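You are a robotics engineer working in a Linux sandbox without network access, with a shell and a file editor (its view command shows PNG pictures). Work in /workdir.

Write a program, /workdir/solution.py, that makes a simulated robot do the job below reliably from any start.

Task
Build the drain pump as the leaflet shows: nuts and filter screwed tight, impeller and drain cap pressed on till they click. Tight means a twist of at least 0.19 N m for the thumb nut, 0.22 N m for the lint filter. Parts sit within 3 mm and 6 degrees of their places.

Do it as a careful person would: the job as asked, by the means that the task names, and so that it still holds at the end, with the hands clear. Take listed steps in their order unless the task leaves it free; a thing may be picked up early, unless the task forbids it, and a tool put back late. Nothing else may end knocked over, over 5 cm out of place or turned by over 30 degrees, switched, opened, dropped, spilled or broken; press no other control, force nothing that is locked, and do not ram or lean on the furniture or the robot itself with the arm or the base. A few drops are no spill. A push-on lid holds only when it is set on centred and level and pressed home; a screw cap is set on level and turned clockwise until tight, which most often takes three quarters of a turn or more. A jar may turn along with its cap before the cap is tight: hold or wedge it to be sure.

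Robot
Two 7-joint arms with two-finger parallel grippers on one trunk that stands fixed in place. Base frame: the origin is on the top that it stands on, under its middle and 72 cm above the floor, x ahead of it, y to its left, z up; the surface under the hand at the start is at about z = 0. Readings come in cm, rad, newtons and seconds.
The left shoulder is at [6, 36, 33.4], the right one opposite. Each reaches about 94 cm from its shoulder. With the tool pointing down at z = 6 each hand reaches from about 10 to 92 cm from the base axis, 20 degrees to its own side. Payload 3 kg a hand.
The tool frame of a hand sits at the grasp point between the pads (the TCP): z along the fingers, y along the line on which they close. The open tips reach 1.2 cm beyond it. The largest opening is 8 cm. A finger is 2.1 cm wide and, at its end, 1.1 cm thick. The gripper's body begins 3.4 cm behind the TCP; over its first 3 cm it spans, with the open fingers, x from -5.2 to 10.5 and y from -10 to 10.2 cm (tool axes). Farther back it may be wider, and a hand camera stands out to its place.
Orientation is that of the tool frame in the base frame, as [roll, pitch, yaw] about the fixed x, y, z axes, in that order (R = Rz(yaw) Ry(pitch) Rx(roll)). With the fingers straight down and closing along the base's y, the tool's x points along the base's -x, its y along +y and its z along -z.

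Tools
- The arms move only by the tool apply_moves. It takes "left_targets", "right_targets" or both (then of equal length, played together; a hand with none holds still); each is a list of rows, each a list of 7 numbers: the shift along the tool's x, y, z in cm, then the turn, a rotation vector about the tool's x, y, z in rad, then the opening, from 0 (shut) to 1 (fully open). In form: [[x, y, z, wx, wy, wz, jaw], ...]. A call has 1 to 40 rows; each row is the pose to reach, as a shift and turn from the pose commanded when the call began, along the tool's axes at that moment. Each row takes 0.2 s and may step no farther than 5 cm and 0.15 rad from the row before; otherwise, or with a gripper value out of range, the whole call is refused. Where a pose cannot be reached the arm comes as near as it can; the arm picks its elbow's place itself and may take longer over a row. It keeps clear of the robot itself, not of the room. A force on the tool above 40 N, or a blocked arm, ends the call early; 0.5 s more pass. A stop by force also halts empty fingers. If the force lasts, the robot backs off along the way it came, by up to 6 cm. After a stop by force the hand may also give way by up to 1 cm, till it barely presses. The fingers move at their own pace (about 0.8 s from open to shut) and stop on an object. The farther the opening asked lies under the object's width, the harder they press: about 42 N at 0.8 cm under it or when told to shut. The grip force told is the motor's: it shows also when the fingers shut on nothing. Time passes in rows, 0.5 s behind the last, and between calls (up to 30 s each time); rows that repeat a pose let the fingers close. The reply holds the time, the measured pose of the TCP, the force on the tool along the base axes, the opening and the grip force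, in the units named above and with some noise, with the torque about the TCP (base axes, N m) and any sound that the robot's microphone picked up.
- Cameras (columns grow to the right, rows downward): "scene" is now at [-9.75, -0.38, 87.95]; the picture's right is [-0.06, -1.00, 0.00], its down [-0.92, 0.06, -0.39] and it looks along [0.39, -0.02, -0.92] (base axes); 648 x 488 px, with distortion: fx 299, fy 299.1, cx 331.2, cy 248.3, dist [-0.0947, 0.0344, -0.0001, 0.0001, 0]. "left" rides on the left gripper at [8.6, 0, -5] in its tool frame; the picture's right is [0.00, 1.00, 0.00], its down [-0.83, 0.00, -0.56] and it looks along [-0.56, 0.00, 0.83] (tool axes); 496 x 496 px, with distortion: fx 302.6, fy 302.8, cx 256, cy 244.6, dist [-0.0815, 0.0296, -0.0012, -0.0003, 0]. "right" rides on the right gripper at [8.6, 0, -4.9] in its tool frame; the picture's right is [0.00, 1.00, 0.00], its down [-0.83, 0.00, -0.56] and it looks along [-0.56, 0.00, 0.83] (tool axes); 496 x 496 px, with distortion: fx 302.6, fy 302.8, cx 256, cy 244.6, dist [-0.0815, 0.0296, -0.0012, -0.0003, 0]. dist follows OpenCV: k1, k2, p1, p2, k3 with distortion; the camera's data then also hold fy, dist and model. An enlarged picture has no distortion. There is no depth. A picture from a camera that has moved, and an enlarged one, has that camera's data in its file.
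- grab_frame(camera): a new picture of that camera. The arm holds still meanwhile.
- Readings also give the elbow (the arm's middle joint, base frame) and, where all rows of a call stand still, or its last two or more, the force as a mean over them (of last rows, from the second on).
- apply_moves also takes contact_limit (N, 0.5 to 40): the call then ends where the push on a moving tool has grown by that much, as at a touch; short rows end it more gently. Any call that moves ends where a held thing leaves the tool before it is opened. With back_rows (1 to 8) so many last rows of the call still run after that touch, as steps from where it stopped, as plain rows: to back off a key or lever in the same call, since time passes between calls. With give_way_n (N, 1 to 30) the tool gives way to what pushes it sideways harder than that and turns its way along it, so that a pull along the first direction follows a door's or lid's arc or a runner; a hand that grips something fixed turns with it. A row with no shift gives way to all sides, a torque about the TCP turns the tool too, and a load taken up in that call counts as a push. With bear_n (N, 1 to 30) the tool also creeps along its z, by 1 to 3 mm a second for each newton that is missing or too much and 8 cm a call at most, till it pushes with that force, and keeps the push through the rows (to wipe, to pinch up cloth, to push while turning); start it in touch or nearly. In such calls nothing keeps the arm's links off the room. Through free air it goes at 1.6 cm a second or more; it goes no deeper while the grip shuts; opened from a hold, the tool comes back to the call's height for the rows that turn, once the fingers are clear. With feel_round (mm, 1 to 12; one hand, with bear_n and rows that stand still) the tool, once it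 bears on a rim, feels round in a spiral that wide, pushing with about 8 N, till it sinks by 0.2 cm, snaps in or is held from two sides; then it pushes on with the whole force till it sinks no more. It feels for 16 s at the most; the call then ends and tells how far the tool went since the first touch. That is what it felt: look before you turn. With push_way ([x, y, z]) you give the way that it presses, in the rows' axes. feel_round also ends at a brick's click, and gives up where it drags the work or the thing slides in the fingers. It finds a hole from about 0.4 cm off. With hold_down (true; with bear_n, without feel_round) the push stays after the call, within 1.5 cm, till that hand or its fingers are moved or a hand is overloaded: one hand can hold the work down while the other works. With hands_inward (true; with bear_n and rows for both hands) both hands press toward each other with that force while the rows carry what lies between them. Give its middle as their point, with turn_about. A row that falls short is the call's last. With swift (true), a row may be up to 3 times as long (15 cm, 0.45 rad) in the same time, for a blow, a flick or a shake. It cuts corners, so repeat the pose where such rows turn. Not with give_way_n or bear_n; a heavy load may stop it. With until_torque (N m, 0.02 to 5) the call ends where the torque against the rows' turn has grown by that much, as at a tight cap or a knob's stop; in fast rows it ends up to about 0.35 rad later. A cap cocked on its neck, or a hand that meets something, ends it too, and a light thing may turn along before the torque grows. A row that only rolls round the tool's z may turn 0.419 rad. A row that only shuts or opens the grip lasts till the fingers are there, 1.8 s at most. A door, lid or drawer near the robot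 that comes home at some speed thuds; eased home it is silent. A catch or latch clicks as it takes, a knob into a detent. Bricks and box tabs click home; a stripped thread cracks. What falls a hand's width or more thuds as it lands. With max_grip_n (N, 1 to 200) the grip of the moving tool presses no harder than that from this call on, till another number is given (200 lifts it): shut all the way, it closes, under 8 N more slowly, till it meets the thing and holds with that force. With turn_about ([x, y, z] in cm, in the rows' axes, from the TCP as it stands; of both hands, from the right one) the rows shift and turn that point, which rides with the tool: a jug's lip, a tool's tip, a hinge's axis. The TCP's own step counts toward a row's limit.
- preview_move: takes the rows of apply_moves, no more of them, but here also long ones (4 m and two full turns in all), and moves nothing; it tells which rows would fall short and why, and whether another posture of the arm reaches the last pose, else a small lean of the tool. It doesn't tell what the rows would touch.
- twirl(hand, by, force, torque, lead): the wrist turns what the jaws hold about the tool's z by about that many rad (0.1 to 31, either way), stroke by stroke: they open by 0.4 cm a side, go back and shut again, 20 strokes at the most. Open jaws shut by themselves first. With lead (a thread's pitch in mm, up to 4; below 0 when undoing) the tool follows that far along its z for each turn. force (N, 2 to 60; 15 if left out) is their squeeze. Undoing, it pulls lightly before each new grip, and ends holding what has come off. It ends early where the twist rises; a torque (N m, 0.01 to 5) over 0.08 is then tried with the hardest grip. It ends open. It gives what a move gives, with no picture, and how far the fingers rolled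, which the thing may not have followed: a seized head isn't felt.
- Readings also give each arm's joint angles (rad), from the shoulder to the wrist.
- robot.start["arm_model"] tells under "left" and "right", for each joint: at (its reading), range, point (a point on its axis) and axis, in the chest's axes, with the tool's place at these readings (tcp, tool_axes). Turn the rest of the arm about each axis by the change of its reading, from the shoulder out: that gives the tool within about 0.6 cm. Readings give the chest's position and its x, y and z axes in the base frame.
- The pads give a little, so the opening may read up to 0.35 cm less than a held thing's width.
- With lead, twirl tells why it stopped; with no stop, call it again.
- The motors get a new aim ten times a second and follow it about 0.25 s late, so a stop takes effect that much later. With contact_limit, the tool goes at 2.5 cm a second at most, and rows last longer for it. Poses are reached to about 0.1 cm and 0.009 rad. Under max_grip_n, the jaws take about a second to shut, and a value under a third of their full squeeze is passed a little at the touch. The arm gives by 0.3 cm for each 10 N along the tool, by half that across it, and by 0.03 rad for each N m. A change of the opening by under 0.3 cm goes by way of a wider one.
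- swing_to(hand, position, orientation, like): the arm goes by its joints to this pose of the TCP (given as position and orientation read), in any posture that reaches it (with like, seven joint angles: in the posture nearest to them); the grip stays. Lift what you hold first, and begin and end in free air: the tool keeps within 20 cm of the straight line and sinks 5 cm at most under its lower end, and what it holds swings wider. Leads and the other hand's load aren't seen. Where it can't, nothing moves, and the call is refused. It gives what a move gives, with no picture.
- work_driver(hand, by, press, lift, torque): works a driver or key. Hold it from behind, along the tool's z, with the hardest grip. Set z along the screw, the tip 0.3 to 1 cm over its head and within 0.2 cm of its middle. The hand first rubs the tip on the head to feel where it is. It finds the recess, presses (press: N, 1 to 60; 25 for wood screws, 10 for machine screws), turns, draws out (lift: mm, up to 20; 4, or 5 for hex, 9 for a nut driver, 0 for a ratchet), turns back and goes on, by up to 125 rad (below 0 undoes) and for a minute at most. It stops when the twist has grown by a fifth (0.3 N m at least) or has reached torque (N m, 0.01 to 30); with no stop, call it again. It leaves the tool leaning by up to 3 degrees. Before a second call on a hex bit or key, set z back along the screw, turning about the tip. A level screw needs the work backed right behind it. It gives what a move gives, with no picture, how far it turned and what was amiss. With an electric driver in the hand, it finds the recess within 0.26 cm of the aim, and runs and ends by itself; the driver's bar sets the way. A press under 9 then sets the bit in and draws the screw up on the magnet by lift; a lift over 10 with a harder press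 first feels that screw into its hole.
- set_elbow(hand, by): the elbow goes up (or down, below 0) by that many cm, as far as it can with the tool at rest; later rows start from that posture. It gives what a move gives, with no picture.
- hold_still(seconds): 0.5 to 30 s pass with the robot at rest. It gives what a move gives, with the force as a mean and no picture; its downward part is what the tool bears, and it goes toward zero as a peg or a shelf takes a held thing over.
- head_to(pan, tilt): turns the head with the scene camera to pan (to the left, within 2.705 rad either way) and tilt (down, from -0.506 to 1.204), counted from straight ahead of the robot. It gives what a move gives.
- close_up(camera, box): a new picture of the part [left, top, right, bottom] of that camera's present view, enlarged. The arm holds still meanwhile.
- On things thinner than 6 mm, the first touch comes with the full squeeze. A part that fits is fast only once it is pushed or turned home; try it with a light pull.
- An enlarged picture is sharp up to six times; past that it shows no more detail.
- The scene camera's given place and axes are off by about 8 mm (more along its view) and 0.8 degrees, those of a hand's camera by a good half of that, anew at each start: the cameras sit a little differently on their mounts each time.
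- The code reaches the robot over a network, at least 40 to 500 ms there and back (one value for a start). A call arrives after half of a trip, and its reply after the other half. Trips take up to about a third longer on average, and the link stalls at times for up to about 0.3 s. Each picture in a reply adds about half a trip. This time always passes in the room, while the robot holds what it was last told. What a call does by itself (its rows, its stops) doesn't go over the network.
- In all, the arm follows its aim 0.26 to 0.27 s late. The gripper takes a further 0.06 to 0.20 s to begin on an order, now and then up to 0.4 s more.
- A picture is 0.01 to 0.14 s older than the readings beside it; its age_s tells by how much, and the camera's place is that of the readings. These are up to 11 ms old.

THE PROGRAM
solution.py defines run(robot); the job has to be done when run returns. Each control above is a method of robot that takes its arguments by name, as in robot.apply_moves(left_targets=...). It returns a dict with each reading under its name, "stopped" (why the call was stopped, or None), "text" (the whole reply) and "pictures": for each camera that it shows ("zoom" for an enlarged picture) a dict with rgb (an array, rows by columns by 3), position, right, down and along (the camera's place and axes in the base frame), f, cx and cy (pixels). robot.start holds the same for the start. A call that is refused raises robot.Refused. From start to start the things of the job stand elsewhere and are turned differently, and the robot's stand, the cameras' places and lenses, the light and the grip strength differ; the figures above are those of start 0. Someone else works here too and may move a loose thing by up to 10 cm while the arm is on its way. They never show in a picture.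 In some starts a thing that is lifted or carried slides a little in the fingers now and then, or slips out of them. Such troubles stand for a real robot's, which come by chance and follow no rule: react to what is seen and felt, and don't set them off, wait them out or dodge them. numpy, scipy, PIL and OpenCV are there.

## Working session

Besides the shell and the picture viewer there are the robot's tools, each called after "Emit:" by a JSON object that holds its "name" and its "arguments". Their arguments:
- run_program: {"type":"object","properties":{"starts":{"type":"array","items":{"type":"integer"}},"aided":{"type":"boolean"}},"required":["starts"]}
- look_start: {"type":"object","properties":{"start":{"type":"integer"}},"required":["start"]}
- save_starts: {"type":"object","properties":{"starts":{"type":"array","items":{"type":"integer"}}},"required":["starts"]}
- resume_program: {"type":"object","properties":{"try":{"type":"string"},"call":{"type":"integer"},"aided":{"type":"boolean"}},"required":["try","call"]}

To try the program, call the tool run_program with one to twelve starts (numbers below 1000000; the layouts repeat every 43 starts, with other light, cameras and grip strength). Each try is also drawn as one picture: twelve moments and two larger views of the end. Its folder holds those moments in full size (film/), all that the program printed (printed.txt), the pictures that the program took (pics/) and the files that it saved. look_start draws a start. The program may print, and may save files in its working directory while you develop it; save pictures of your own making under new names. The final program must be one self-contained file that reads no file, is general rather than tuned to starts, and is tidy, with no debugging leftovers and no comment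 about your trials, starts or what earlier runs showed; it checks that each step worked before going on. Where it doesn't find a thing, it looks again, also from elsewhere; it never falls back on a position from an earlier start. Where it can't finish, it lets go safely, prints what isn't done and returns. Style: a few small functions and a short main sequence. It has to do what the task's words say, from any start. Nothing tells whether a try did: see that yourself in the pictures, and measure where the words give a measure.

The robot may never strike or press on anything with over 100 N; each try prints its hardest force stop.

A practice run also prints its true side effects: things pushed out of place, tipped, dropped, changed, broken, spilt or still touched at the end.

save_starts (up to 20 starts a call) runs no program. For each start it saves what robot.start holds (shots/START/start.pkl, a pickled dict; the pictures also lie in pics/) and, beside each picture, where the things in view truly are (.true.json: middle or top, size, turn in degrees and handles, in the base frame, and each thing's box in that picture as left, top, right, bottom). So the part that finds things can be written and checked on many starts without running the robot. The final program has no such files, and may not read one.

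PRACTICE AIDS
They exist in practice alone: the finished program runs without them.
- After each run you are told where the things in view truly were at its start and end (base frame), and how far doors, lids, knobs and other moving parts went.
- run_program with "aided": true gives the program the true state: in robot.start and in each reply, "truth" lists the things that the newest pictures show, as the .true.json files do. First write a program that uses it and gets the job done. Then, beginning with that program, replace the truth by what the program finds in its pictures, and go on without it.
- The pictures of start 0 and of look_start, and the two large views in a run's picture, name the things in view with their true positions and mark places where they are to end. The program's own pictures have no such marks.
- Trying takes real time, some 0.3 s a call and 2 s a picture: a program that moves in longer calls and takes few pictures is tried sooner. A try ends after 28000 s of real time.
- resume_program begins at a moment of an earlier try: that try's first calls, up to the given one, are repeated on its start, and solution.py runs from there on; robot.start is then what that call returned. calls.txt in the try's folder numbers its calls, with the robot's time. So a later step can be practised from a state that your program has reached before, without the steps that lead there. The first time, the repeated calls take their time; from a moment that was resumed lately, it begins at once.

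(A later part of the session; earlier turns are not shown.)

```bash
cd /workdir && cat src/d_room.py src/g_cell.py
```

```text
# ---------------------------------------------------------------- keeping clear

HEIGHTS = np.arange(0, 46, 1.5)       # at which the hand may cross the table
PARKED = np.array([-2.36, -.08, 0, 2.54, 0, .67, 0])      # pointing back, which turns the shoulder's bulges away from the work


class Room:
    """A height map of everything that an arm must not touch."""
    CELL, CORNER, SIZE = .25, np.array([-20, -100]), (440, 800)

    def __init__(self, clouds, wall):
        self.heights = np.zeros(self.SIZE, np.float32)
        self.heights[int((wall - self.CORNER[0]) / self.CELL):] = 99
        points = np.vstack(clouds)
        cells = np.clip((points[:, :2] - self.CORNER) / self.CELL + .5, 0, np.subtract(self.SIZE, 1)).astype(int)
        np.maximum.at(self.heights, tuple(cells.T), points[:, 2])
        self.widened = {}

    def above(self, points, margin):
        """How far the points are over whatever stands within the margin of them."""
        if margin not in self.widened:
            size = 2 * round(margin / self.CELL) + 1
            kernel = cv2.getStructuringElement(cv2.MORPH_ELLIPSE if margin < 6 else cv2.MORPH_RECT, (size, size))
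            self.widened[margin] = cv2.dilate(self.heights, kernel)
        cells = (points[..., :2] - self.CORNER) / self.CELL
        return points[..., 2] - lookup(self.widened[margin], cells[..., 0], cells[..., 1])

    def headroom(self, arm, joints, margin, load):
        """For each posture, how far the hand, its load and the links are over the map."""
        hand, links = arm.bulk(joints, load)
        return np.minimum(self.above(hand, margin).min(1), self.above(links, 5).min(1) - 6)


def apart(arm, joints, load):
    """For each posture, how far the arm and its load stay from the mast, from its own foot and from the parked arm."""
    hand, links = arm.bulk(joints, load, every=5)
    gaps = []
    for x, y, low, high, radius in ((0, 0, 0, 99, 4.5), (6, 36, 0, 33, 10), (6, -36, 0, 70, 10.5),
                                    (11.7, -41.7, 33, 33, 10.5), (.3, -30.3, 33, 33, 10.5)):
        for points, girth in (hand, 0), (links, 6):
            axis = points.clip((x, y * arm.outward, low), (x, y * arm.outward, high))
            gaps.append(norm(points - axis).min(1) - radius - girth)
    return np.min(gaps, 0)


def raised(tool, height, slant):
    """A pose higher up than another, on a line that slants away from the nearer shoulder."""
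    rise, wrist = max(0, height - tool[2, 3]), tool[:2, 3] - 12 * tool[:2, 2]
    return shift(*unit(wrist - (6, 36 * np.sign(wrist[1]))) * slant * rise, rise) @ tool


def ladder(arm, room, tool, joints, load):
    """The slant and the posture for each of the heights that a straight move up from a pose can reach."""
    rungs = [(0, joints)] * int((HEIGHTS <= tool[2, 3]).sum())
    start, first = len(rungs), joints[None]
    for slant in 0, .4, .9, -.4:
        if len(rungs) < len(HEIGHTS):
            postures, fine = arm.solve(np.array([raised(tool, height, slant) for height in HEIGHTS[start:]]), joints)
            fine &= postures[:, 3] < max(2.95, joints[3] + .02)
            fine &= room.headroom(arm, postures, .25, load) > min(0, room.headroom(arm, first, .25, load)[0] - .5)
            fine &= apart(arm, postures, load) > min(0, apart(arm, first, load)[0] - .5)
            rungs += [(slant, posture) for posture in postures[len(rungs) - start:fine.cumprod().sum()]]
    return rungs


def drawn_in(joints):
    """A posture with the hand high up and near the shoulder, on the side to which another posture reaches."""
    return np.array([np.clip(joints[0] + joints[2], -1.6, .8), -.52, 0, 2.46, 0, 1.2, joints[6]])


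def route(arm, room, tool, joints, load, over, lowest):
    """The lowest way to a height over a pose: straight up, through some postures across, and straight down."""
    def clear(up, down, vias, margin, air):
        corners = np.array([ups[up][1], *vias, downs[down][1]])
        way = np.vstack(np.linspace(corners[:-1], corners[1:], 30))
        return down >= end and room.headroom(arm, way, margin, load).min() > air and apart(arm, way, load).min() > near

    ups, downs = ladder(arm, room, arm.tool, arm.joints, load), ladder(arm, room, tool, joints, load)
    end = np.searchsorted(HEIGHTS, tool[2, 3] + over) if over else 0
    near = min(0, apart(arm, np.array([arm.joints, joints]), load).min() - .5)
    levels = sorted({(min(level, len(ups) - 1), min(max(level, end), len(downs) - 1))
                     for level in range(np.searchsorted(HEIGHTS, lowest), len(HEIGHTS), 2)})
    leave, arrive = drawn_in(arm.joints), drawn_in(joints)
    for vias in [], [arrive], [leave], [leave, arrive]:
        if any(clear(*level, vias, 1., .7) for level in levels[::-3]):
            for (margin, air), (up, down) in product(((2., 2.5), (1., .7)), levels):
                if clear(up, down, vias, margin, air):
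                    slant, posture = downs[down]
                    return (raised(arm.tool, HEIGHTS[up], ups[up][0]), [*vias, posture],
                            raised(tool, HEIGHTS[down], slant), raised(tool, tool[2, 3] + over, slant))


# ---------------------------------------------------------------- the workplace

class Cell:
    """The robot, and what is known of the things around it.  One arm works while the other is parked."""

    def __init__(self, robot):
        self.robot, self.parts = robot, parts_in_order()
        self.arms = [Arm(robot, "left"), Arm(robot, "right")]
        self.cameras = {arm: Camera(robot, arm.side, arm) for arm in self.arms}
        self.scene = Camera(robot, "scene")
        self.motor = self.board = self.leaflet = self.arm = self.held = self.in_hand = None

    def pump(self, without=None):
        """The shape of what is built so far, in the motor's frame."""
        return MOTOR + [body for part in self.parts if part.mounted and part is not without
                        for body in moved(part.shape, part.seat)]

    def hover(self, part):
        """How far over its seat a part is clear of the pump."""
        return max(skin(self.pump())[:, 2].max() + 1.5 - part.seat[2, 3], part.mouth + 4)

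    def loose(self, without=None):
        """The parts that are known to lie about."""
        return [part for part in self.parts if not part.lost and not part.mounted and part not in (without, self.held)]

    def on_board(self, points):
        """How far some points are inside the board's edge."""
        local = carry(inv(self.board), points)
        return np.minimum(local - BOARD[0].low, BOARD[0].high - local)[:, :2].min(1)

    def nearer_arm(self, point):
        return self.arms[int(point[1] < 0)]

    def ground(self):
        """The map of what a loose part can stand on."""
        return Room([carry(self.board, skin(BOARD + RAILS)), carry(self.motor, skin(MOTOR[1:2]))], wall=89)

    def room(self, without=None, pump=True):
        """The map of all that stands on the table."""
        clouds = [carry(self.board, skin(BOARD + RAILS + CUP)), carry(self.leaflet, skin(LEAFLET))]
        if pump:
            clouds.append(carry(self.motor, skin(self.pump() + COILS)))
        for part in self.loose(without):
            clouds += [carry(shift(x, y) @ part.place, part.skin) for x in (-.2, .2) for y in (-.2, .2)]
        return Room(clouds, wall=self.leaflet[0, 3] + 4)

    def load(self, gap):
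        """The fingers and what they hold, as points in the tool frame."""
        return np.vstack([finger_points(gap)] + ([carry(self.in_hand, self.held.skin[::5])] if self.held else []))

    def check(self, reply, touch=False):
        """Raises trouble if the held part has slipped out, or a move was cut short that was not meant to touch."""
        if self.held and (self.arm.gap < .3 or "left the tool" in (reply["stopped"] or "")):
            part, self.held = self.held, None
            part.place, part.lost = self.arm.tool @ self.in_hand, True
            part.mounted = norm((part.place - self.motor @ part.seat)[:2, 3]) < 1
            raise Trouble(f"the {part.name} slipped out of the fingers")
        if reply["stopped"] and not touch:
            raise Trouble(reply["stopped"])

    def move(self, tool, **options):
        self.check(self.arm.go(tool, **options))
        if norm((self.arm.tool - tool)[:3, 3]) > .8:
            self.arm.shunned.append(tool)
            raise Trouble(f"the {self.arm.side} arm falls short")

    def travel(self, arm, tools, costs=0., room=None, over=0.):
        """Takes the hand to a height over the handiest of some poses that it has room for, and tells which."""
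        if arm is not self.arm:
            self.park()
            self.arm = arm
        room, load, tools = room or self.room(), self.load(arm.gap if self.held else arm.opening), np.array(tools)
        joints, fit = postures(arm, room, tools, load)
        costs = costs + fit + .15 * norm(joints - arm.joints)
        lowest = 12 * any(part.lost for part in self.parts)
        for index in np.argsort(costs)[:min(12, np.isfinite(costs).sum())]:
            if way := route(arm, room, tools[index], joints[index], load, over, lowest):
                try:
                    self.follow(*way)
                    return index
                except self.robot.Refused:
                    arm.shunned.append(tools[index])
        raise Trouble(f"the {arm.side} arm finds no way there")

    def follow(self, up, postures, across, end):
        arm = self.arm
        if up[2, 3] > arm.tool[2, 3] + .1 or not self.held and abs(arm.gap - arm.opening) > .5:
            self.move(up)
        for posture in postures[:-1]:
            self.check(arm.swing(posture))
        if abs(postures[-1] - arm.joints).max() > .3:
            self.check(arm.swing(postures[-1], across))
        elif across[2, 3] > end[2, 3] + .1:
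            self.move(across)
        self.move(end, hold=1)

    def clear_the_view(self):
        for arm in self.arms:
            self.arm = arm
            self.move(pose((42, arm.tool[1, 3], 40), rotvec(arm.tool)), step=4.5)
            for posture in drawn_in(arm.joints), PARKED:
                self.check(arm.swing(posture))
        self.arm = None

    def park(self):
        if self.arm:
            self.travel(self.arm, self.arm.chain(PARKED[None])[0])
        self.arm = None


def postures(arm, room, tools, load):
    """Joint angles for some tool poses, and how tight each is; endless where the arm has no room or reach."""
    joints, tightness = np.zeros((len(tools), 7)), np.full(len(tools), np.inf)
    for swivel in 0, .6, -.6:
        todo = np.flatnonzero(np.isinf(tightness))
        if len(todo):
            joints[todo], possible = arm.solve(tools[todo], swivel=swivel)
            gap = np.zeros(len(tools))
            gap[todo] = apart(arm, joints[todo], load)
            todo, reach = todo[possible & (gap[todo] > -2.5)], norm((arm.chain(joints)[1][:, 5] - arm.pivots[0])[:, :2])
            awkward = (abs(swivel) + .5 * (joints[:, 5] < .2) + 2 * (abs(joints[:, 4]) - 1).clip(0)
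                       + .3 * (31 - reach).clip(0) + (25 - reach).clip(0) + (2 - gap).clip(0) + 8 * (-gap).clip(0))
            for margin, air, cost in (1., -15, np.inf), (.25, .04, 3), (.5, .04, 1), (1., .04, .4), (2., .04, 0):
                if len(todo):
                    todo = todo[room.headroom(arm, joints[todo], margin, load) > air]
                    tightness[todo] = cost + awkward[todo]
    for tool in arm.shunned:
        tightness += 5 * np.exp(-(norm((tools - tool)[:, :3, 3]) / 5) ** 2 - (norm(rotvec(tools @ inv(tool))) / .35) ** 2)
    return joints, tightness
```

```bash
cd /workdir && cat src/i_handle.py src/f_parts.py
```

```text
# ---------------------------------------------------------------- picking up

@dataclass
class Grip:
    arm: Arm
    tool: np.ndarray
    width: float
    final: bool               # whether the part can go in as it is held


@contextmanager
def trying(grip):
    """A grip that ends in trouble is the last choice from then on."""
    try:
        yield
    except Trouble:
        grip.arm.shunned.append(grip.tool)
        raise


def seatings(base, part, in_hand, height):
    """The tool poses that hold a part at a height over its seat, turned so that the hand has room."""
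    seat, tool = base @ shift(z=height) @ part.seat, inv(in_hand)
    turns = [0] if part.period == 360 else np.array(part.yaws) - heading(tool[:3, 0])
    return np.array([seat @ spin(turn) @ tool for turn in turns])


def final_holds(cell, part):
    """For each arm, the tool poses on a part with which it can put that in, each with how much worse than the best it is."""
    room, load, holds = cell.room(part, pump=False), finger_points(part.width), {arm: [] for arm in cell.arms}
    for arm, turn in product(cell.arms, range(0, 360, np.clip(part.period, 10, 180))):
        hold = spin(turn) @ part.hold
        if turn == 0 or part.period == 360:
            tightness = postures(arm, room, seatings(cell.motor, part, inv(hold), cell.hover(part)), load)[1].min()
        holds[arm] += [(shift(z=rise) @ hold, tightness + 8 * rise) for rise in ((0, .2) if part.shape in RINGS else (0,))]
    best = min(cost for arm in cell.arms for _, cost in holds[arm])
    return {arm: [(hold, 2 * (cost - best)) for hold, cost in holds[arm] if cost < np.inf] for arm in cell.arms}


def handiest(cell, arm, choice, room, load):
    """The cost of the best of some tool poses that the arm can come down to, and that pose; each comes with its own cost."""
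    if choice:
        tools, costs = map(np.array, zip(*choice))
        joints, tightness = postures(arm, room, tools, load)
        costs = costs + tightness + .15 * norm(joints - arm.joints)
        for index in np.argsort(costs)[:min(10, np.isfinite(costs).sum())]:
            if len(ladder(arm, room, tools[index], joints[index], load)) > len(HEIGHTS) / 2:
                return costs[index], tools[index]
    return np.inf, None


def cross_grips(part, room, width):
    """The tool poses that close level on a part however it lies, and what is bad about each.

    With a width that is more than the part's own, they may close on it askew.
    """
    low, high, girth = part.girth
    band, lean = carry(part.place, np.linspace(low, high, 20)[:, None] * UP), heading(part.place[:3, 2])
    offsets = np.array([shift(-across, 0, -depth) for across in np.linspace(-.6, .6, 7)
                        for depth in np.linspace(0, 1 + (high - low) / 2, 16)])
    pads, body = finger_points(width + 1.2), carry(part.place, part.skin[::len(part.skin) // 200])
    for yaw, pitch in product(range(0, 360, 15) if part.tilt < 6 or width > girth else (lean, lean + 180), np.linspace(*PITCHES, 9)):
        tools = pose(band.mean(0)) @ hand_down(yaw, pitch) @ offsets
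        x, _, z = carry(inv(tools), band).T
        touch = ((abs(x) < .8) & (abs(z - .35) < .8)).mean(0) * (high - low)
        x, y, z = carry(inv(tools), body).T
        fitting = (touch > .2) & (z.min(0) > -3.2) & ((abs(y) * (abs(x) < 1.1) * (z < 1.2)).max(0) < width / 2 + .15)
        righted = pitch + part.tilt * np.cos(np.radians(yaw - lean))
        left = abs(righted - np.clip(righted, *PITCHES))
        costs = left / 4 + (abs(pitch) + abs(righted)) / 80 + abs(offsets[:, 0, 3]) + 4 * (min(high - low, .9) - touch).clip(0)
        tools, costs = tools[fitting], costs[fitting]
        points = carry(tools, pads)
        for margin, tightness in (.5, 0), (.25, 1):
            clear = room.above(points, margin).min(1, initial=1) > .08
            if clear.any():
                yield tools[clear][costs[clear].argmin()], costs[clear].min() + tightness
                break


def plan_grip(cell, part):
    """The handiest grip on a part: one in which it can go in, or else one for setting it up elsewhere."""
    best, grip, room = np.inf, None, cell.room(part)
    for final, width, drawback in ((True, part.width, 0), (False, part.girth[2], 5 + 3 * part.moves),
                                   (False, min(6.7, 2 * part.radius + .3), 30)):
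        if best < drawback + 2 or final and part.tilt > 1:
            continue
        if final:
            choices = {arm: [(part.place @ hold, cost) for hold, cost in holds] for arm, holds in final_holds(cell, part).items()}
        else:
            choices = dict.fromkeys(cell.arms, list(cross_grips(part, room, width)))
        for arm, choice in choices.items():
            cost, tool = handiest(cell, arm, choice, room, finger_points(width + 1.2))
            if (cost := cost + drawback + 1.5 * (arm is not cell.arm)) < best:
                best, grip = cost, Grip(arm, tool, width, final)
    return grip


def examine(cell, part):
    """Finds from near by how a part lies, and gives the pictures; none if it is not where it was."""
    grip, spot, views = plan_grip(cell, part), part.centre(), []
    arm = grip.arm if grip else cell.nearer_arm(spot)
    yaw = heading(grip.tool[:3, 0] if grip else spot - cell.motor[:3, 3])
    for turn, enough in (0, part.plain), (70, part.plain - .15):
        views.insert(0, look_from(cell, arm, spot, 15, part.radius + 3.5, yaw + turn))
        place, score = make_out(cell, part, views, spot, 3)
        print('   far %.2f' % score, part.centre(place), round(angle(place[:3, 2], UP)))  # dev
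        if score > enough:
            part.place = place
            return views
    part.lost = True


def search(cell, part):
    """Looks everywhere for a part, and gives near pictures of it."""
    refuted = []
    for views in lookouts(cell, cell.motor[:3, 3] + (10, 0, 0) if part.place is None else part.centre()):
        for tilts in (0,), (20, 180, *part.lies):
            for place, score in candidates(cell, part, views, tilts, 4)[:2]:
                print('   candidate %.2f' % score, part.centre(place), round(angle(place[:3, 2], UP)))  # dev
                if score > .42 and sum(norm(part.centre(place) - spot) < 2 for spot in refuted) < 1 + (score > .6):
                    refuted.append(part.centre(place))
                    part.place, part.lost = place, False
                    if near := examine(cell, part):
                        return near
    raise Missing(f"the {part.name} is nowhere to be seen")


def make_room(cell, part):
    """Sets aside a neighbour that keeps the hand from a part, and gives the grip that this allows."""
    for other in sorted(cell.loose(part), key=lambda other: norm(other.centre() - part.centre()))[:4]:
        other.lost = True
        helps, other.lost = plan_grip(cell, part), False
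        if helps and plan_grip(cell, other):
            take(cell, other, approach(cell, other))
            set_up(cell, other, away_from=part)
            if grip := plan_grip(cell, part):
                return grip
    raise Trouble(f"there is no room for the fingers at the {part.name}")


def approach(cell, part):
    """Looks at a part from nearer and nearer; ends with the open fingers over it, and gives the grip."""
    views = not part.lost and examine(cell, part) or search(cell, part)
    for _ in range(3):
        grip = plan_grip(cell, part) or make_room(cell, part)
        grip.arm.opening, seen = grip.width + 1.2, part.place
        rise = carry(part.place, part.skin)[:, 2].max() + 3 - grip.tool[2, 3]
        with trying(grip):
            cell.travel(grip.arm, [grip.tool], room=cell.room(part), over=rise)
        views.insert(0, cell.cameras[grip.arm].look(part.centre(), part.radius + 1.5))
        part.place, score = polish(cell, part, views, seen)
        others = surroundings(cell, part, part.centre(), 6)
        print('   near %.2f %.2f' % (score, refine(views[:1], part.shape, part.place, [.05] * 3 + [0] * 3, others)[1]), part.centre(), round(part.tilt), grip.arm.side, 'final' if grip.final else 'cross', round(heading(grip.tool[:3, 0])))  # dev
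        if refine(views[:1], part.shape, part.place, [.05] * 3 + [0] * 3, others)[1] < .4:
            break
        if angle(seen[:3, 2], part.place[:3, 2]) < 5 and norm(part.centre(seen) - part.centre()) < .3:
            turn = part.place @ inv(seen) if part.period > 1 and part.tilt < 1 else pose(part.centre() - part.centre(seen))
            return Grip(grip.arm, turn @ grip.tool, grip.width, grip.final)
    raise Trouble(f"the {part.name} is not where it was just seen")


def take(cell, part, grip):
    arm = grip.arm
    with trying(grip):
        cell.move(shift(z=.8) @ grip.tool, contact_limit=8)
        touched = bool(arm.go(grip.tool, step=.25, hold=1, contact_limit=5)["stopped"])
        short = (arm.tool - grip.tool)[2, 3]
        if short > .3:
            raise Trouble(f"the fingers have met something at the {part.name}")
        settle(cell, shift(z=touched * (short + .08)) @ grip.tool, .08)
        arm.go(arm.tool, opening=0)
        print('   gap', arm.gap, grip.width, touched)  # dev
        if not (grip.width - .5 if grip.final else .5) < arm.gap < grip.width + .3:
            let_go(cell, widen=max(1, grip.width + 1 - arm.gap))
            raise Trouble(f"the fingers did not close on the {part.name}")
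    cell.held, cell.in_hand = part, inv(arm.tool) @ part.place
    cell.in_hand[1, 3] -= carry(cell.in_hand, part.middle[None])[0, 1]
    cell.move(arm.lifted(2.5), step=1.5)


def let_go(cell, rise=4., widen=1.):
    arm, cell.held = cell.arm, None
    arm.ease()
    arm.go(arm.tool, opening=arm.gap + widen)
    cell.move(shift(z=rise) @ arm.tool, hold=1)


def free_spots(cell, part, away_from):
    """Level spots with room around them, the best first."""
    room, spots = cell.room(part), np.mgrid[16:52:2, -44:45:2, 0:1].reshape(3, -1).T.astype(float)
    local = carry(inv(cell.board), spots)
    edge = np.maximum(abs(local[:, 0] - 2) - 12.5, abs(local[:, 1]) - 31)
    spots[:, 2] = (edge < 0) * cell.board[2, 3]
    free = sum(room.above(spots, margin) > -low for margin, low in ((4, .2), (6, 1.2), (6, 3.5), (9, 3.5), (12, 3.5)))
    costs = .05 * norm(spots - part.centre()) + .05 * norm(spots - cell.motor[:3, 3]) - free
    costs += .2 * (34 - norm(abs(spots[:, :2]) - (6, 36))).clip(0)
    if away_from:
        costs += (15 + part.radius - norm(spots - away_from.centre())).clip(0)
    fitting = (abs(edge) > part.radius + 1) & (room.above(spots, round(part.radius + 2.5)) > -.2)
    return spots[fitting][np.argsort(costs[fitting])]


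def set_up(cell, part, away_from=None):
    """Puts the held part down on a free spot, as upright as the hand can turn it."""
    arm, axis = cell.arm, cell.in_hand[:3, 2]
    pitch = np.clip(np.degrees(np.arctan2(axis[0], -axis[2])), *PITCHES)
    room, load, holds, plans = cell.room(), cell.load(arm.gap + 1), final_holds(cell, part), []
    for spot in free_spots(cell, part, away_from)[:75:3]:
        tools = [hand_down(yaw, pitch) for yaw in range(0, 360, 15)]
        tools = [pose(spot - [*part.centre(tool @ cell.in_hand)[:2], carry(tool, load)[:, 2].min() - .1]) @ tool for tool in tools]
        cost = handiest(cell, arm, [(tool, 0) for tool in tools], room, load)[0] + .1 * len(plans)
        if cost < np.inf:
            cost += min(handiest(cell, other, [(pose(spot) @ hold, fit) for hold, fit in holds[other]], room,
                                 finger_points(part.width + 1.2))[0] for other in cell.arms)
            plans.append((min(cost, 99), tools))
        if cost < 2.5 + .4 * len(plans):
            break
    if not plans:
        raise Trouble(f"there is no free spot for the {part.name}")
    tools = min(plans, key=lambda plan: plan[0])[1]
    tool = tools[cell.travel(arm, tools, room=room, over=2.5)]
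    arm.go(shift(z=-.15) @ tool, step=.4, hold=1, contact_limit=3)
    part.place, part.moves = arm.tool @ cell.in_hand, part.moves + 1
    print('   set up', part.centre(), round(part.tilt), '%.2f' % (arm.tool - tool)[2, 3])  # dev
    let_go(cell)


def pick_up(cell, part):
    """Takes a part in the grip in which it goes in, setting it up on a free spot first where that is needed."""
    for _ in range(6):
        grip = approach(cell, part)
        take(cell, part, grip)
        if grip.final:
            return
        set_up(cell, part)
    raise Trouble(f"the {part.name} does not stand up")


def settle(cell, tool, within=.045):
    """Takes out what friction has left of a move."""
    arm = cell.arm
    for _ in range(5):
        error = inv(arm.tool) @ tool
        if norm(error[:3, 3]) < within and norm(rotvec(error)) < .012:
            break
        cell.move(arm.tool @ pose(.6 * error[:3, 3], .6 * rotvec(error)), hold=1)


# ---------------------------------------------------------------- the parts

WOOD, BLUE, PAPER = (180, 150, 110), (82, 93, 100), (180, 170, 150)      # in the light that the parts' colours hold for


@dataclass(eq=False)
class Part:
    name: str
    shape: list
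    colour: tuple
    girth: tuple              # from which height to which it is widest, and how wide
    lies: tuple               # the tilts at which it can lie on its side
    hold: np.ndarray          # the tool's pose on it when it goes in
    width: float              # the fingers' gap then
    seat: np.ndarray          # its place on the motor
    mouth: float              # how far over its seat it first meets the pump
    drop: float               # how far over its seat the hand has brought it in
    yaws: tuple               # the headings over the motor at which the hand has room
    period: int = 1           # the turn about its axis after which it is the same
    onto: list = None         # the shape of the part that guides it, if that is not the motor
    place: np.ndarray = None  # where it was last known to be
    lost: bool = True
    mounted: bool = False
    moves: int = 0            # how often it has been put down elsewhere

    def __post_init__(self):
        self.skin = skin(self.shape)
        self.middle = np.array([0, 0, self.skin[:, 2].max() / 2])
        self.radius = norm(self.skin - self.middle).max()
        self.plain = .72 - .03 * self.radius      # the share of its edges that leaves no doubt; big parts have faint ones
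        self.two_sided = self.shape in (SEAL, RED_RING, GREEN_RING)

    def centre(self, place=None):
        return carry(self.place if place is None else place, self.middle[None])[0]

    @property
    def tilt(self):
        return angle(self.place[:3, 2], UP)


def pinch(height, yaw=0, pitch=0, across=0.):
    """The tool's pose with its fingertips at a height on the part's axis."""
    return shift(z=height) @ hand_down(yaw, pitch) @ shift(-across, 0, -1.15)


def parts_in_order():
    between, around = (78, 102, 258, 282), tuple(range(0, 360, 15))
    return [
        Part("rotor", ROTOR, (50, 46, 43), (.2, 3.2, 1.92), (92,),
             pinch(6.1), .74, shift(z=2.2), 4.2, 1.55, between),
        Part("bearing", BEARING, (134, 100, 39), (.6, 1.6, 2.8), (55, 38, 90),
             pinch(1.05, 0, -10, .45), 2.8, shift(z=5.6), 3.6, 2.4, between, onto=ROTOR),
        Part("shaft seal", SEAL, (58, 91, 145), (0, .9, 2.2), (90, 38, 55),
             pinch(.42, 0, -10, .45), 2.2, shift(z=7.2), 2., 1.3, between, onto=ROTOR),
        Part("impeller", IMPELLER, (164, 133, 52), (0, 1.3, 3.8), (90, 38, 150),
             pinch(.9, 45), 2.2, shift(z=8.1), 1.1, .7, between, 90, onto=ROTOR),
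        Part("red seal", RED_RING, (159, 64, 52), (0, .4, 5.8), (),
             pinch(0, 0, -9, .45), 5.8, shift(z=6.2), 3.8, 2.88, between),
        Part("housing", HOUSING, (90, 90, 84), (4, 7.5, 5.8), (90,),
             pinch(6.2, 90), 5.8, shift(z=6.6), 2., 0, (90, 270), 360),
        *(Part(side + " nut", NUT, (74, 70, 67), (1.2, 2.4, 2.45), (70, 90),
               pinch(1.35), 2.45, shift(0, y, 14.1), 1.22, .55, around) for side, y in (("left", ROD), ("right", -ROD))),
        Part("green seal", GREEN_RING, (64, 115, 70), (0, .4, 5.8), (),
             pinch(0), 5.8, shift(z=14.1), .62, .2, between, onto=HOUSING),
        Part("filter", FILTER, (189, 180, 160), (3.7, 4.7, 5.8), (74,),
             pinch(5.9), 1.25, shift(z=10.83), 3.9, 1, around, 180, onto=HOUSING),
        Part("drain cap", CAP, (159, 75, 28), (0, 1.7, 1.8), (90,),
             pinch(.85, 0, 30), 1.8, shift(z=6.6) @ pose(NIPPLE), 1, .6, (25, 20, 30, 15), onto=HOUSING)]
```

```bash
cd /workdir && cat src/j_fit.py src/k_main.py
```

```text
# ---------------------------------------------------------------- putting in

def sight_held(cell):
    """Measures how the part sits between the fingers, for it may have slid."""
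    part, tool, before = cell.held, cell.arm.tool, cell.in_hand
    view = cell.cameras[cell.arm].look(part.centre(tool @ before), part.radius + 1.2)
    play, others = [.3, .1, .3, .04, .15, .1 * (part.period > 1)], moved(cell.pump(), cell.motor)
    place, score = refine([view], part.shape, tool @ before, play, others, axes=tool)
    if score < part.plain + .05:
        slides = [shift(x, 0, z) @ tip(pitch) for x, z, pitch in product((0, -.5, .5), (0, .5, -.4), (0, -12, 12))]
        other, better = max((refine([view], part.shape, tool @ slide @ before, play, others, axes=tool) for slide in slides),
                            key=lambda fit: fit[1])
        print('   held? %.2f %.2f' % (score, better))  # dev
        if better > score + .08:
            place, score = other, better
    cell.in_hand, planned = inv(tool) @ place, inv(part.hold)
    slid = part.centre(cell.in_hand) - part.centre(before)
    print('   held %.2f' % score, slid, np.degrees(rotvec(cell.in_hand @ inv(before))))  # dev
    if score < .35 or angle(cell.in_hand[:3, 2], planned[:3, 2]) > 6 or norm((cell.in_hand - planned)[:3, 3]) > .55:
        raise Trouble(f"the {part.name} has slid between the fingers")
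    if part.shape in RINGS:
        cell.in_hand = pose(slid) @ before
    if norm(slid) < .2:
        cell.in_hand = pose(-slid * [.5, 0, .5]) @ cell.in_hand


def sight_pump(cell, views, part):
    """Measures where the pump is, and gives the motor's place as the part's guide would have it."""
    base, score = refine(views, cell.pump(), cell.motor, [.3, .3, .01, 0, 0, .003], moved(COILS, cell.motor))
    print('   motor %.2f' % score, base[:3, 3] - cell.motor[:3, 3], '%.2f' % heading(base[:3, 0]), end=' ')  # dev
    for guide in cell.parts:
        if guide.shape is part.onto:
            others = moved(cell.pump(without=guide), base)
            place, seen = refine(views, guide.shape, base @ guide.seat, [.15, .15, .01, 0, 0, .003 * (guide.period > 1)], others)
            print('guide %.2f' % seen, (inv(base) @ place)[:3, 3], end='')  # dev
            base, score = place @ inv(guide.seat), max(score, seen)
    print()  # dev
    if score < .25:
        raise Trouble("the pump is not where it was")
    return base


def line_up(cell, part):
    """Brings the held part to just over where it goes in.  Gives the tool's pose for the part on its seat."""
    way = cell.travel(cell.arm, seatings(cell.motor, part, cell.in_hand, cell.hover(part)))
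    camera, views, base = cell.cameras[cell.arm], [], cell.motor
    for height, radius in (part.mouth + 1.5, 9), (part.mouth + .3, 5):
        sight_held(cell)
        views.append(camera.look((base @ part.seat)[:3, 3] + min(part.mouth, 2) * UP, radius))
        views[-1].screens += moved(part.shape, cell.arm.tool @ cell.in_hand)
        base = sight_pump(cell, views, part)
        tool = seatings(base, part, cell.in_hand, height)[way]
        cell.move(tool, step=2, hold=1, contact_limit=8)
    settle(cell, tool)
    return shift(z=-height) @ tool


def put_in(cell, part):
    """Lowers the held part into its place, and feels for the way where it catches."""
    arm = cell.arm
    for _ in range(3):
        seat, arm.clicked = line_up(cell, part), False
        for _ in range(2):
            goal = shift(*(arm.tool - seat)[:2, 3], part.drop - .05) @ seat
            cell.check(arm.go(goal, step=.25, hold=1, contact_limit=4), touch=True)
            print('   down %.2f' % (arm.tool - seat)[2, 3], rel(cell, arm.tool @ cell.in_hand))  # dev
            if (arm.tool - seat)[2, 3] > part.drop + .15 and part.shape is not RED_RING:
                cell.check(r := arm.bear(5, feel_round=3), touch=True)
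                print('   felt %.2f' % (arm.tool - seat)[2, 3], rel(cell, arm.tool @ cell.in_hand), why(r))  # dev
            if part.shape is RED_RING and (arm.tool - seat)[2, 3] < part.drop + .15:
                settle(cell, shift(z=(arm.tool - seat)[2, 3]) @ seat, .06)
            *aside, height = (arm.tool - seat)[:3, 3]
            if height < part.drop + .15 and norm(aside) < (.2 if part.shape is RED_RING else .6):
                part.place, part.mounted, cell.held = arm.tool @ cell.in_hand, True, None
                return
            if height > part.mouth - .25 or norm(aside) > .2:
                break
        arm.shunned.append(arm.tool)
        cell.move(shift(z=part.mouth + 2 - height) @ arm.tool, step=.5)
    raise Trouble(f"the {part.name} does not go in")


def height_on_pump(cell, part):
    """How far over its seat a part is seen to be.  Measures the motor too."""
    arm, views, point = cell.arm, [], part.centre(cell.motor @ part.seat)
    for turn, enough in (0, part.plain - .05), (180, part.plain - .2):
        if turn or norm((arm.tool[:3, 3] - point)[:2]) > 2:
            look_from(cell, arm, point, 14, 9, heading(arm.tool[:3, 0]) + turn)
        views += [cell.cameras[arm].look(point, radius) for radius in (11, part.radius + 2)]
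        motor, score = refine(views[::2], cell.pump(part), cell.motor, [.3, .3, .01, 0, 0, .02],
                              moved(COILS + moved(part.shape, part.seat), cell.motor), .35)
        print('   motor %.2f' % score, motor[:3, 3] - cell.motor[:3, 3], '%.2f' % heading(motor[:3, 0]), end=' ')  # dev
        if score > .4:
            cell.motor = motor
        else:
            refind_motor(cell, arm)
        seat, others = cell.motor @ part.seat, moved(cell.pump(part) + COILS, cell.motor)
        guesses = [seat @ shift(z=height) @ spin(around)
                   for height in np.arange(0, part.mouth + .5, .4) for around in range(0, part.period % 360 or 1, 10)]
        guesses = guesses[:1] + match(views[-1], part.shape, guesses, .2, others)[:4] + match(views[-1], part.shape, guesses, 1.5, others)[:4]
        fits = [refine(views[1::2], part.shape, guess, [.1, .1, .2, .05, .05, .3 * (part.period > 1)], others) for guess in guesses]
        part.place, score = max(fits, key=lambda fit: fit[1] - .05 * norm((fit[0] - seat)[:3, 3]))
        print('sits %.2f' % score, rel(cell, part.place))  # dev
        if score > enough and (turn or norm((part.place - seat)[:3, 3]) < .3):
            part.lost = False
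            return (part.place - seat)[2, 3]
    part.mounted, part.lost = False, True
    raise Trouble(f"the {part.name} is not on the pump")


# ---------------------------------------------------------------- making fast

def press_home(cell):
    """Presses harder and harder, till the part under or between the fingers has clicked."""
    arm = cell.arm
    for force in 6, 12, 20, 28:
        r = arm.bear(force, 5)
        print('   press', force, '%.2f' % arm.tool[2, 3], r[arm.side + '_force'], r.get('heard'), why(r))  # dev
        if arm.clicked:
            break
    return arm.clicked


def nudge_tight(arm, twist):
    """Turns on in small steps what the shut fingers hold, and tells whether the wrist has come to feel a twist."""
    for _ in range(12):
        r = reply = arm.roll(.04, .02)
        print('   nudge %.2f q7 %.2f' % (arm.tool[2, 3], arm.joints[6]), r[arm.side + '_force'], r[arm.side + '_moment'], r.get('heard'), why(r))  # dev
        if abs(reply[arm.side + "_moment"][2]) > twist:
            return True
        if arm.roll_left() < 0:
            break
    return False


def tighten_nut(cell):
    """Runs the nut between the fingers down its rod till it is tight."""
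    arm = cell.arm
    for _ in range(6):
        reply = arm.read(cell.robot.twirl(hand=arm.side, by=12, force=15, torque=NUT_TWIST, lead=1))
        print('   twirl %.2f' % arm.tool[2, 3], reply.get('fingers rolled'), reply.get('strokes'), arm.gap, reply.get('heard'), why(reply))  # dev
        if reply["stopped"]:
            break
    return "rose to the torque" in (reply["stopped"] or "")


def tighten_filter(cell):
    """Screws in the filter between the fingers by its tab, stroke by stroke, till it is tight."""
    arm = cell.arm
    arm.go(arm.tool, opening=0)
    for _ in range(12):
        if arm.roll_left() < .3:
            arm.ease()
            arm.go(arm.tool, opening=5.3)
            arm.roll(-3.14, .4)
            arm.go(arm.tool, opening=0)
            print('   gap', arm.gap)  # dev
        r = reply = arm.roll(min(3, arm.roll_left()), .14, bear_n=5, until_torque=.1)
        print('   roll %.2f q7 %.2f' % (arm.tool[2, 3], arm.joints[6]), r[arm.side + '_force'], r[arm.side + '_moment'], r.get('heard'), why(r))  # dev
        if reply["stopped"] and nudge_tight(arm, FILTER_TWIST):
            return True
    return False


def fasten(cell, part):
    """Screws or presses home a part that the fingers are at, if it needs that, and lets go.  Tells if it is fast."""
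    if part.shape is NUT:
        fast = tighten_nut(cell)
    elif part.shape is FILTER:
        fast = tighten_filter(cell)
    elif part.shape is CAP or cell.arm.gap < .3:
        fast = press_home(cell)
    else:
        fast = part.shape is not IMPELLER or cell.arm.clicked
    let_go(cell, 6, max(1, 3 - cell.arm.gap))
    return fast and (part.shape is not CAP or cell.arm.clicked)


def check_nut(cell, nut):
    """Feels whether a nut is still tight now that the other one is, and tightens it if not."""
    reach_for(cell, nut)
    cell.arm.go(cell.arm.tool, opening=0)
    fast = nudge_tight(cell.arm, NUT_TWIST) or tighten_nut(cell)
    let_go(cell, 6)
    return fast


def reach_for(cell, part):
    """Brings the open fingers round a part on the pump that is screwed, the shut ones onto any other."""
    arm, upright = cell.arm, pose(part.place[:3, 3]) @ spin(heading(part.place[:3, 0]))
    if part.shape in (NUT, FILTER):
        arm.opening = part.width + 1
        tools = [upright @ spin(turn) @ part.hold for turn in range(0, 360, max(part.period, 15))]
    else:
        arm.opening, pitch = 0, 30 * (part.shape is CAP)
        tools = [pose(part.place[:3, 3]) @ pinch(2 * part.middle[2], heading(cell.motor[:3, 0]) + yaw, pitch, -pitch / 45)
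                 for yaw in part.yaws]
    tool = tools[cell.travel(arm, shift(z=6) @ np.array(tools))]
    cell.move(shift(z=1.6) @ tool, hold=1, contact_limit=8)
    settle(cell, shift(z=1.6) @ tool)
    arm.go(tool, step=.25, hold=1, contact_limit=4)


# ---------------------------------------------------------------- the job

def recover(cell):
    """After trouble: gets the hand clear and empty, and makes sure of the motor."""
    arm = cell.arm or cell.arms[0]
    arm.ease()
    if not cell.held:
        arm.go(arm.tool, opening=arm.gap + .8)
    arm.go(arm.lifted(np.clip(26 - arm.tool[2, 3], 0, 5)), step=1.5)
    if cell.held:
        set_up(cell, cell.held)
    refind_motor(cell, arm)


def install(cell, part):
    """Takes a part from where it lies to its place, again and again if need be, till it is fast and seen to sit there."""
    fast = False
    for attempt in range(8):
        try:
            if attempt:
                recover(cell)
            if not part.mounted:
                pick_up(cell, part)
                checkpoint(cell, part.name + ' held')  # dev
                put_in(cell, part)
                checkpoint(cell, part.name + ' in')  # dev
                fast = fasten(cell, part)
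            height = height_on_pump(cell, part)
            if part.shape in (SEAL, IMPELLER, NUT, FILTER, CAP) and (height > .3 or not fast and part.shape is not SEAL):
                reach_for(cell, part)
                fast = fasten(cell, part)
                height = height_on_pump(cell, part)
            print('   RESULT', part.name, fast, '%.2f' % height)  # dev
            if height > (1.3 if part.shape is RED_RING else .55 if part.shape is HOUSING else .3):
                part.mounted = part.shape in (NUT, FILTER) and height < part.drop
                raise Trouble(f"the {part.name} sits too high")
            if fast or part.shape not in (NUT, FILTER):
                return
        except Trouble as trouble:
            print("Trying again:", trouble)
    raise Missing(f"the {part.name} cannot be fitted")


def run(robot):
    cell = Cell(robot)
    try:
        prepare(cell)
        for part in cell.parts:
            if part.name not in SKIP:  # dev
                install(cell, part)
                if part.name == "right nut":
                    check_nut(cell, cell.parts[6])
    except (Trouble, Missing) as trouble:
        print("Not done:", trouble)
    cell.park()
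```

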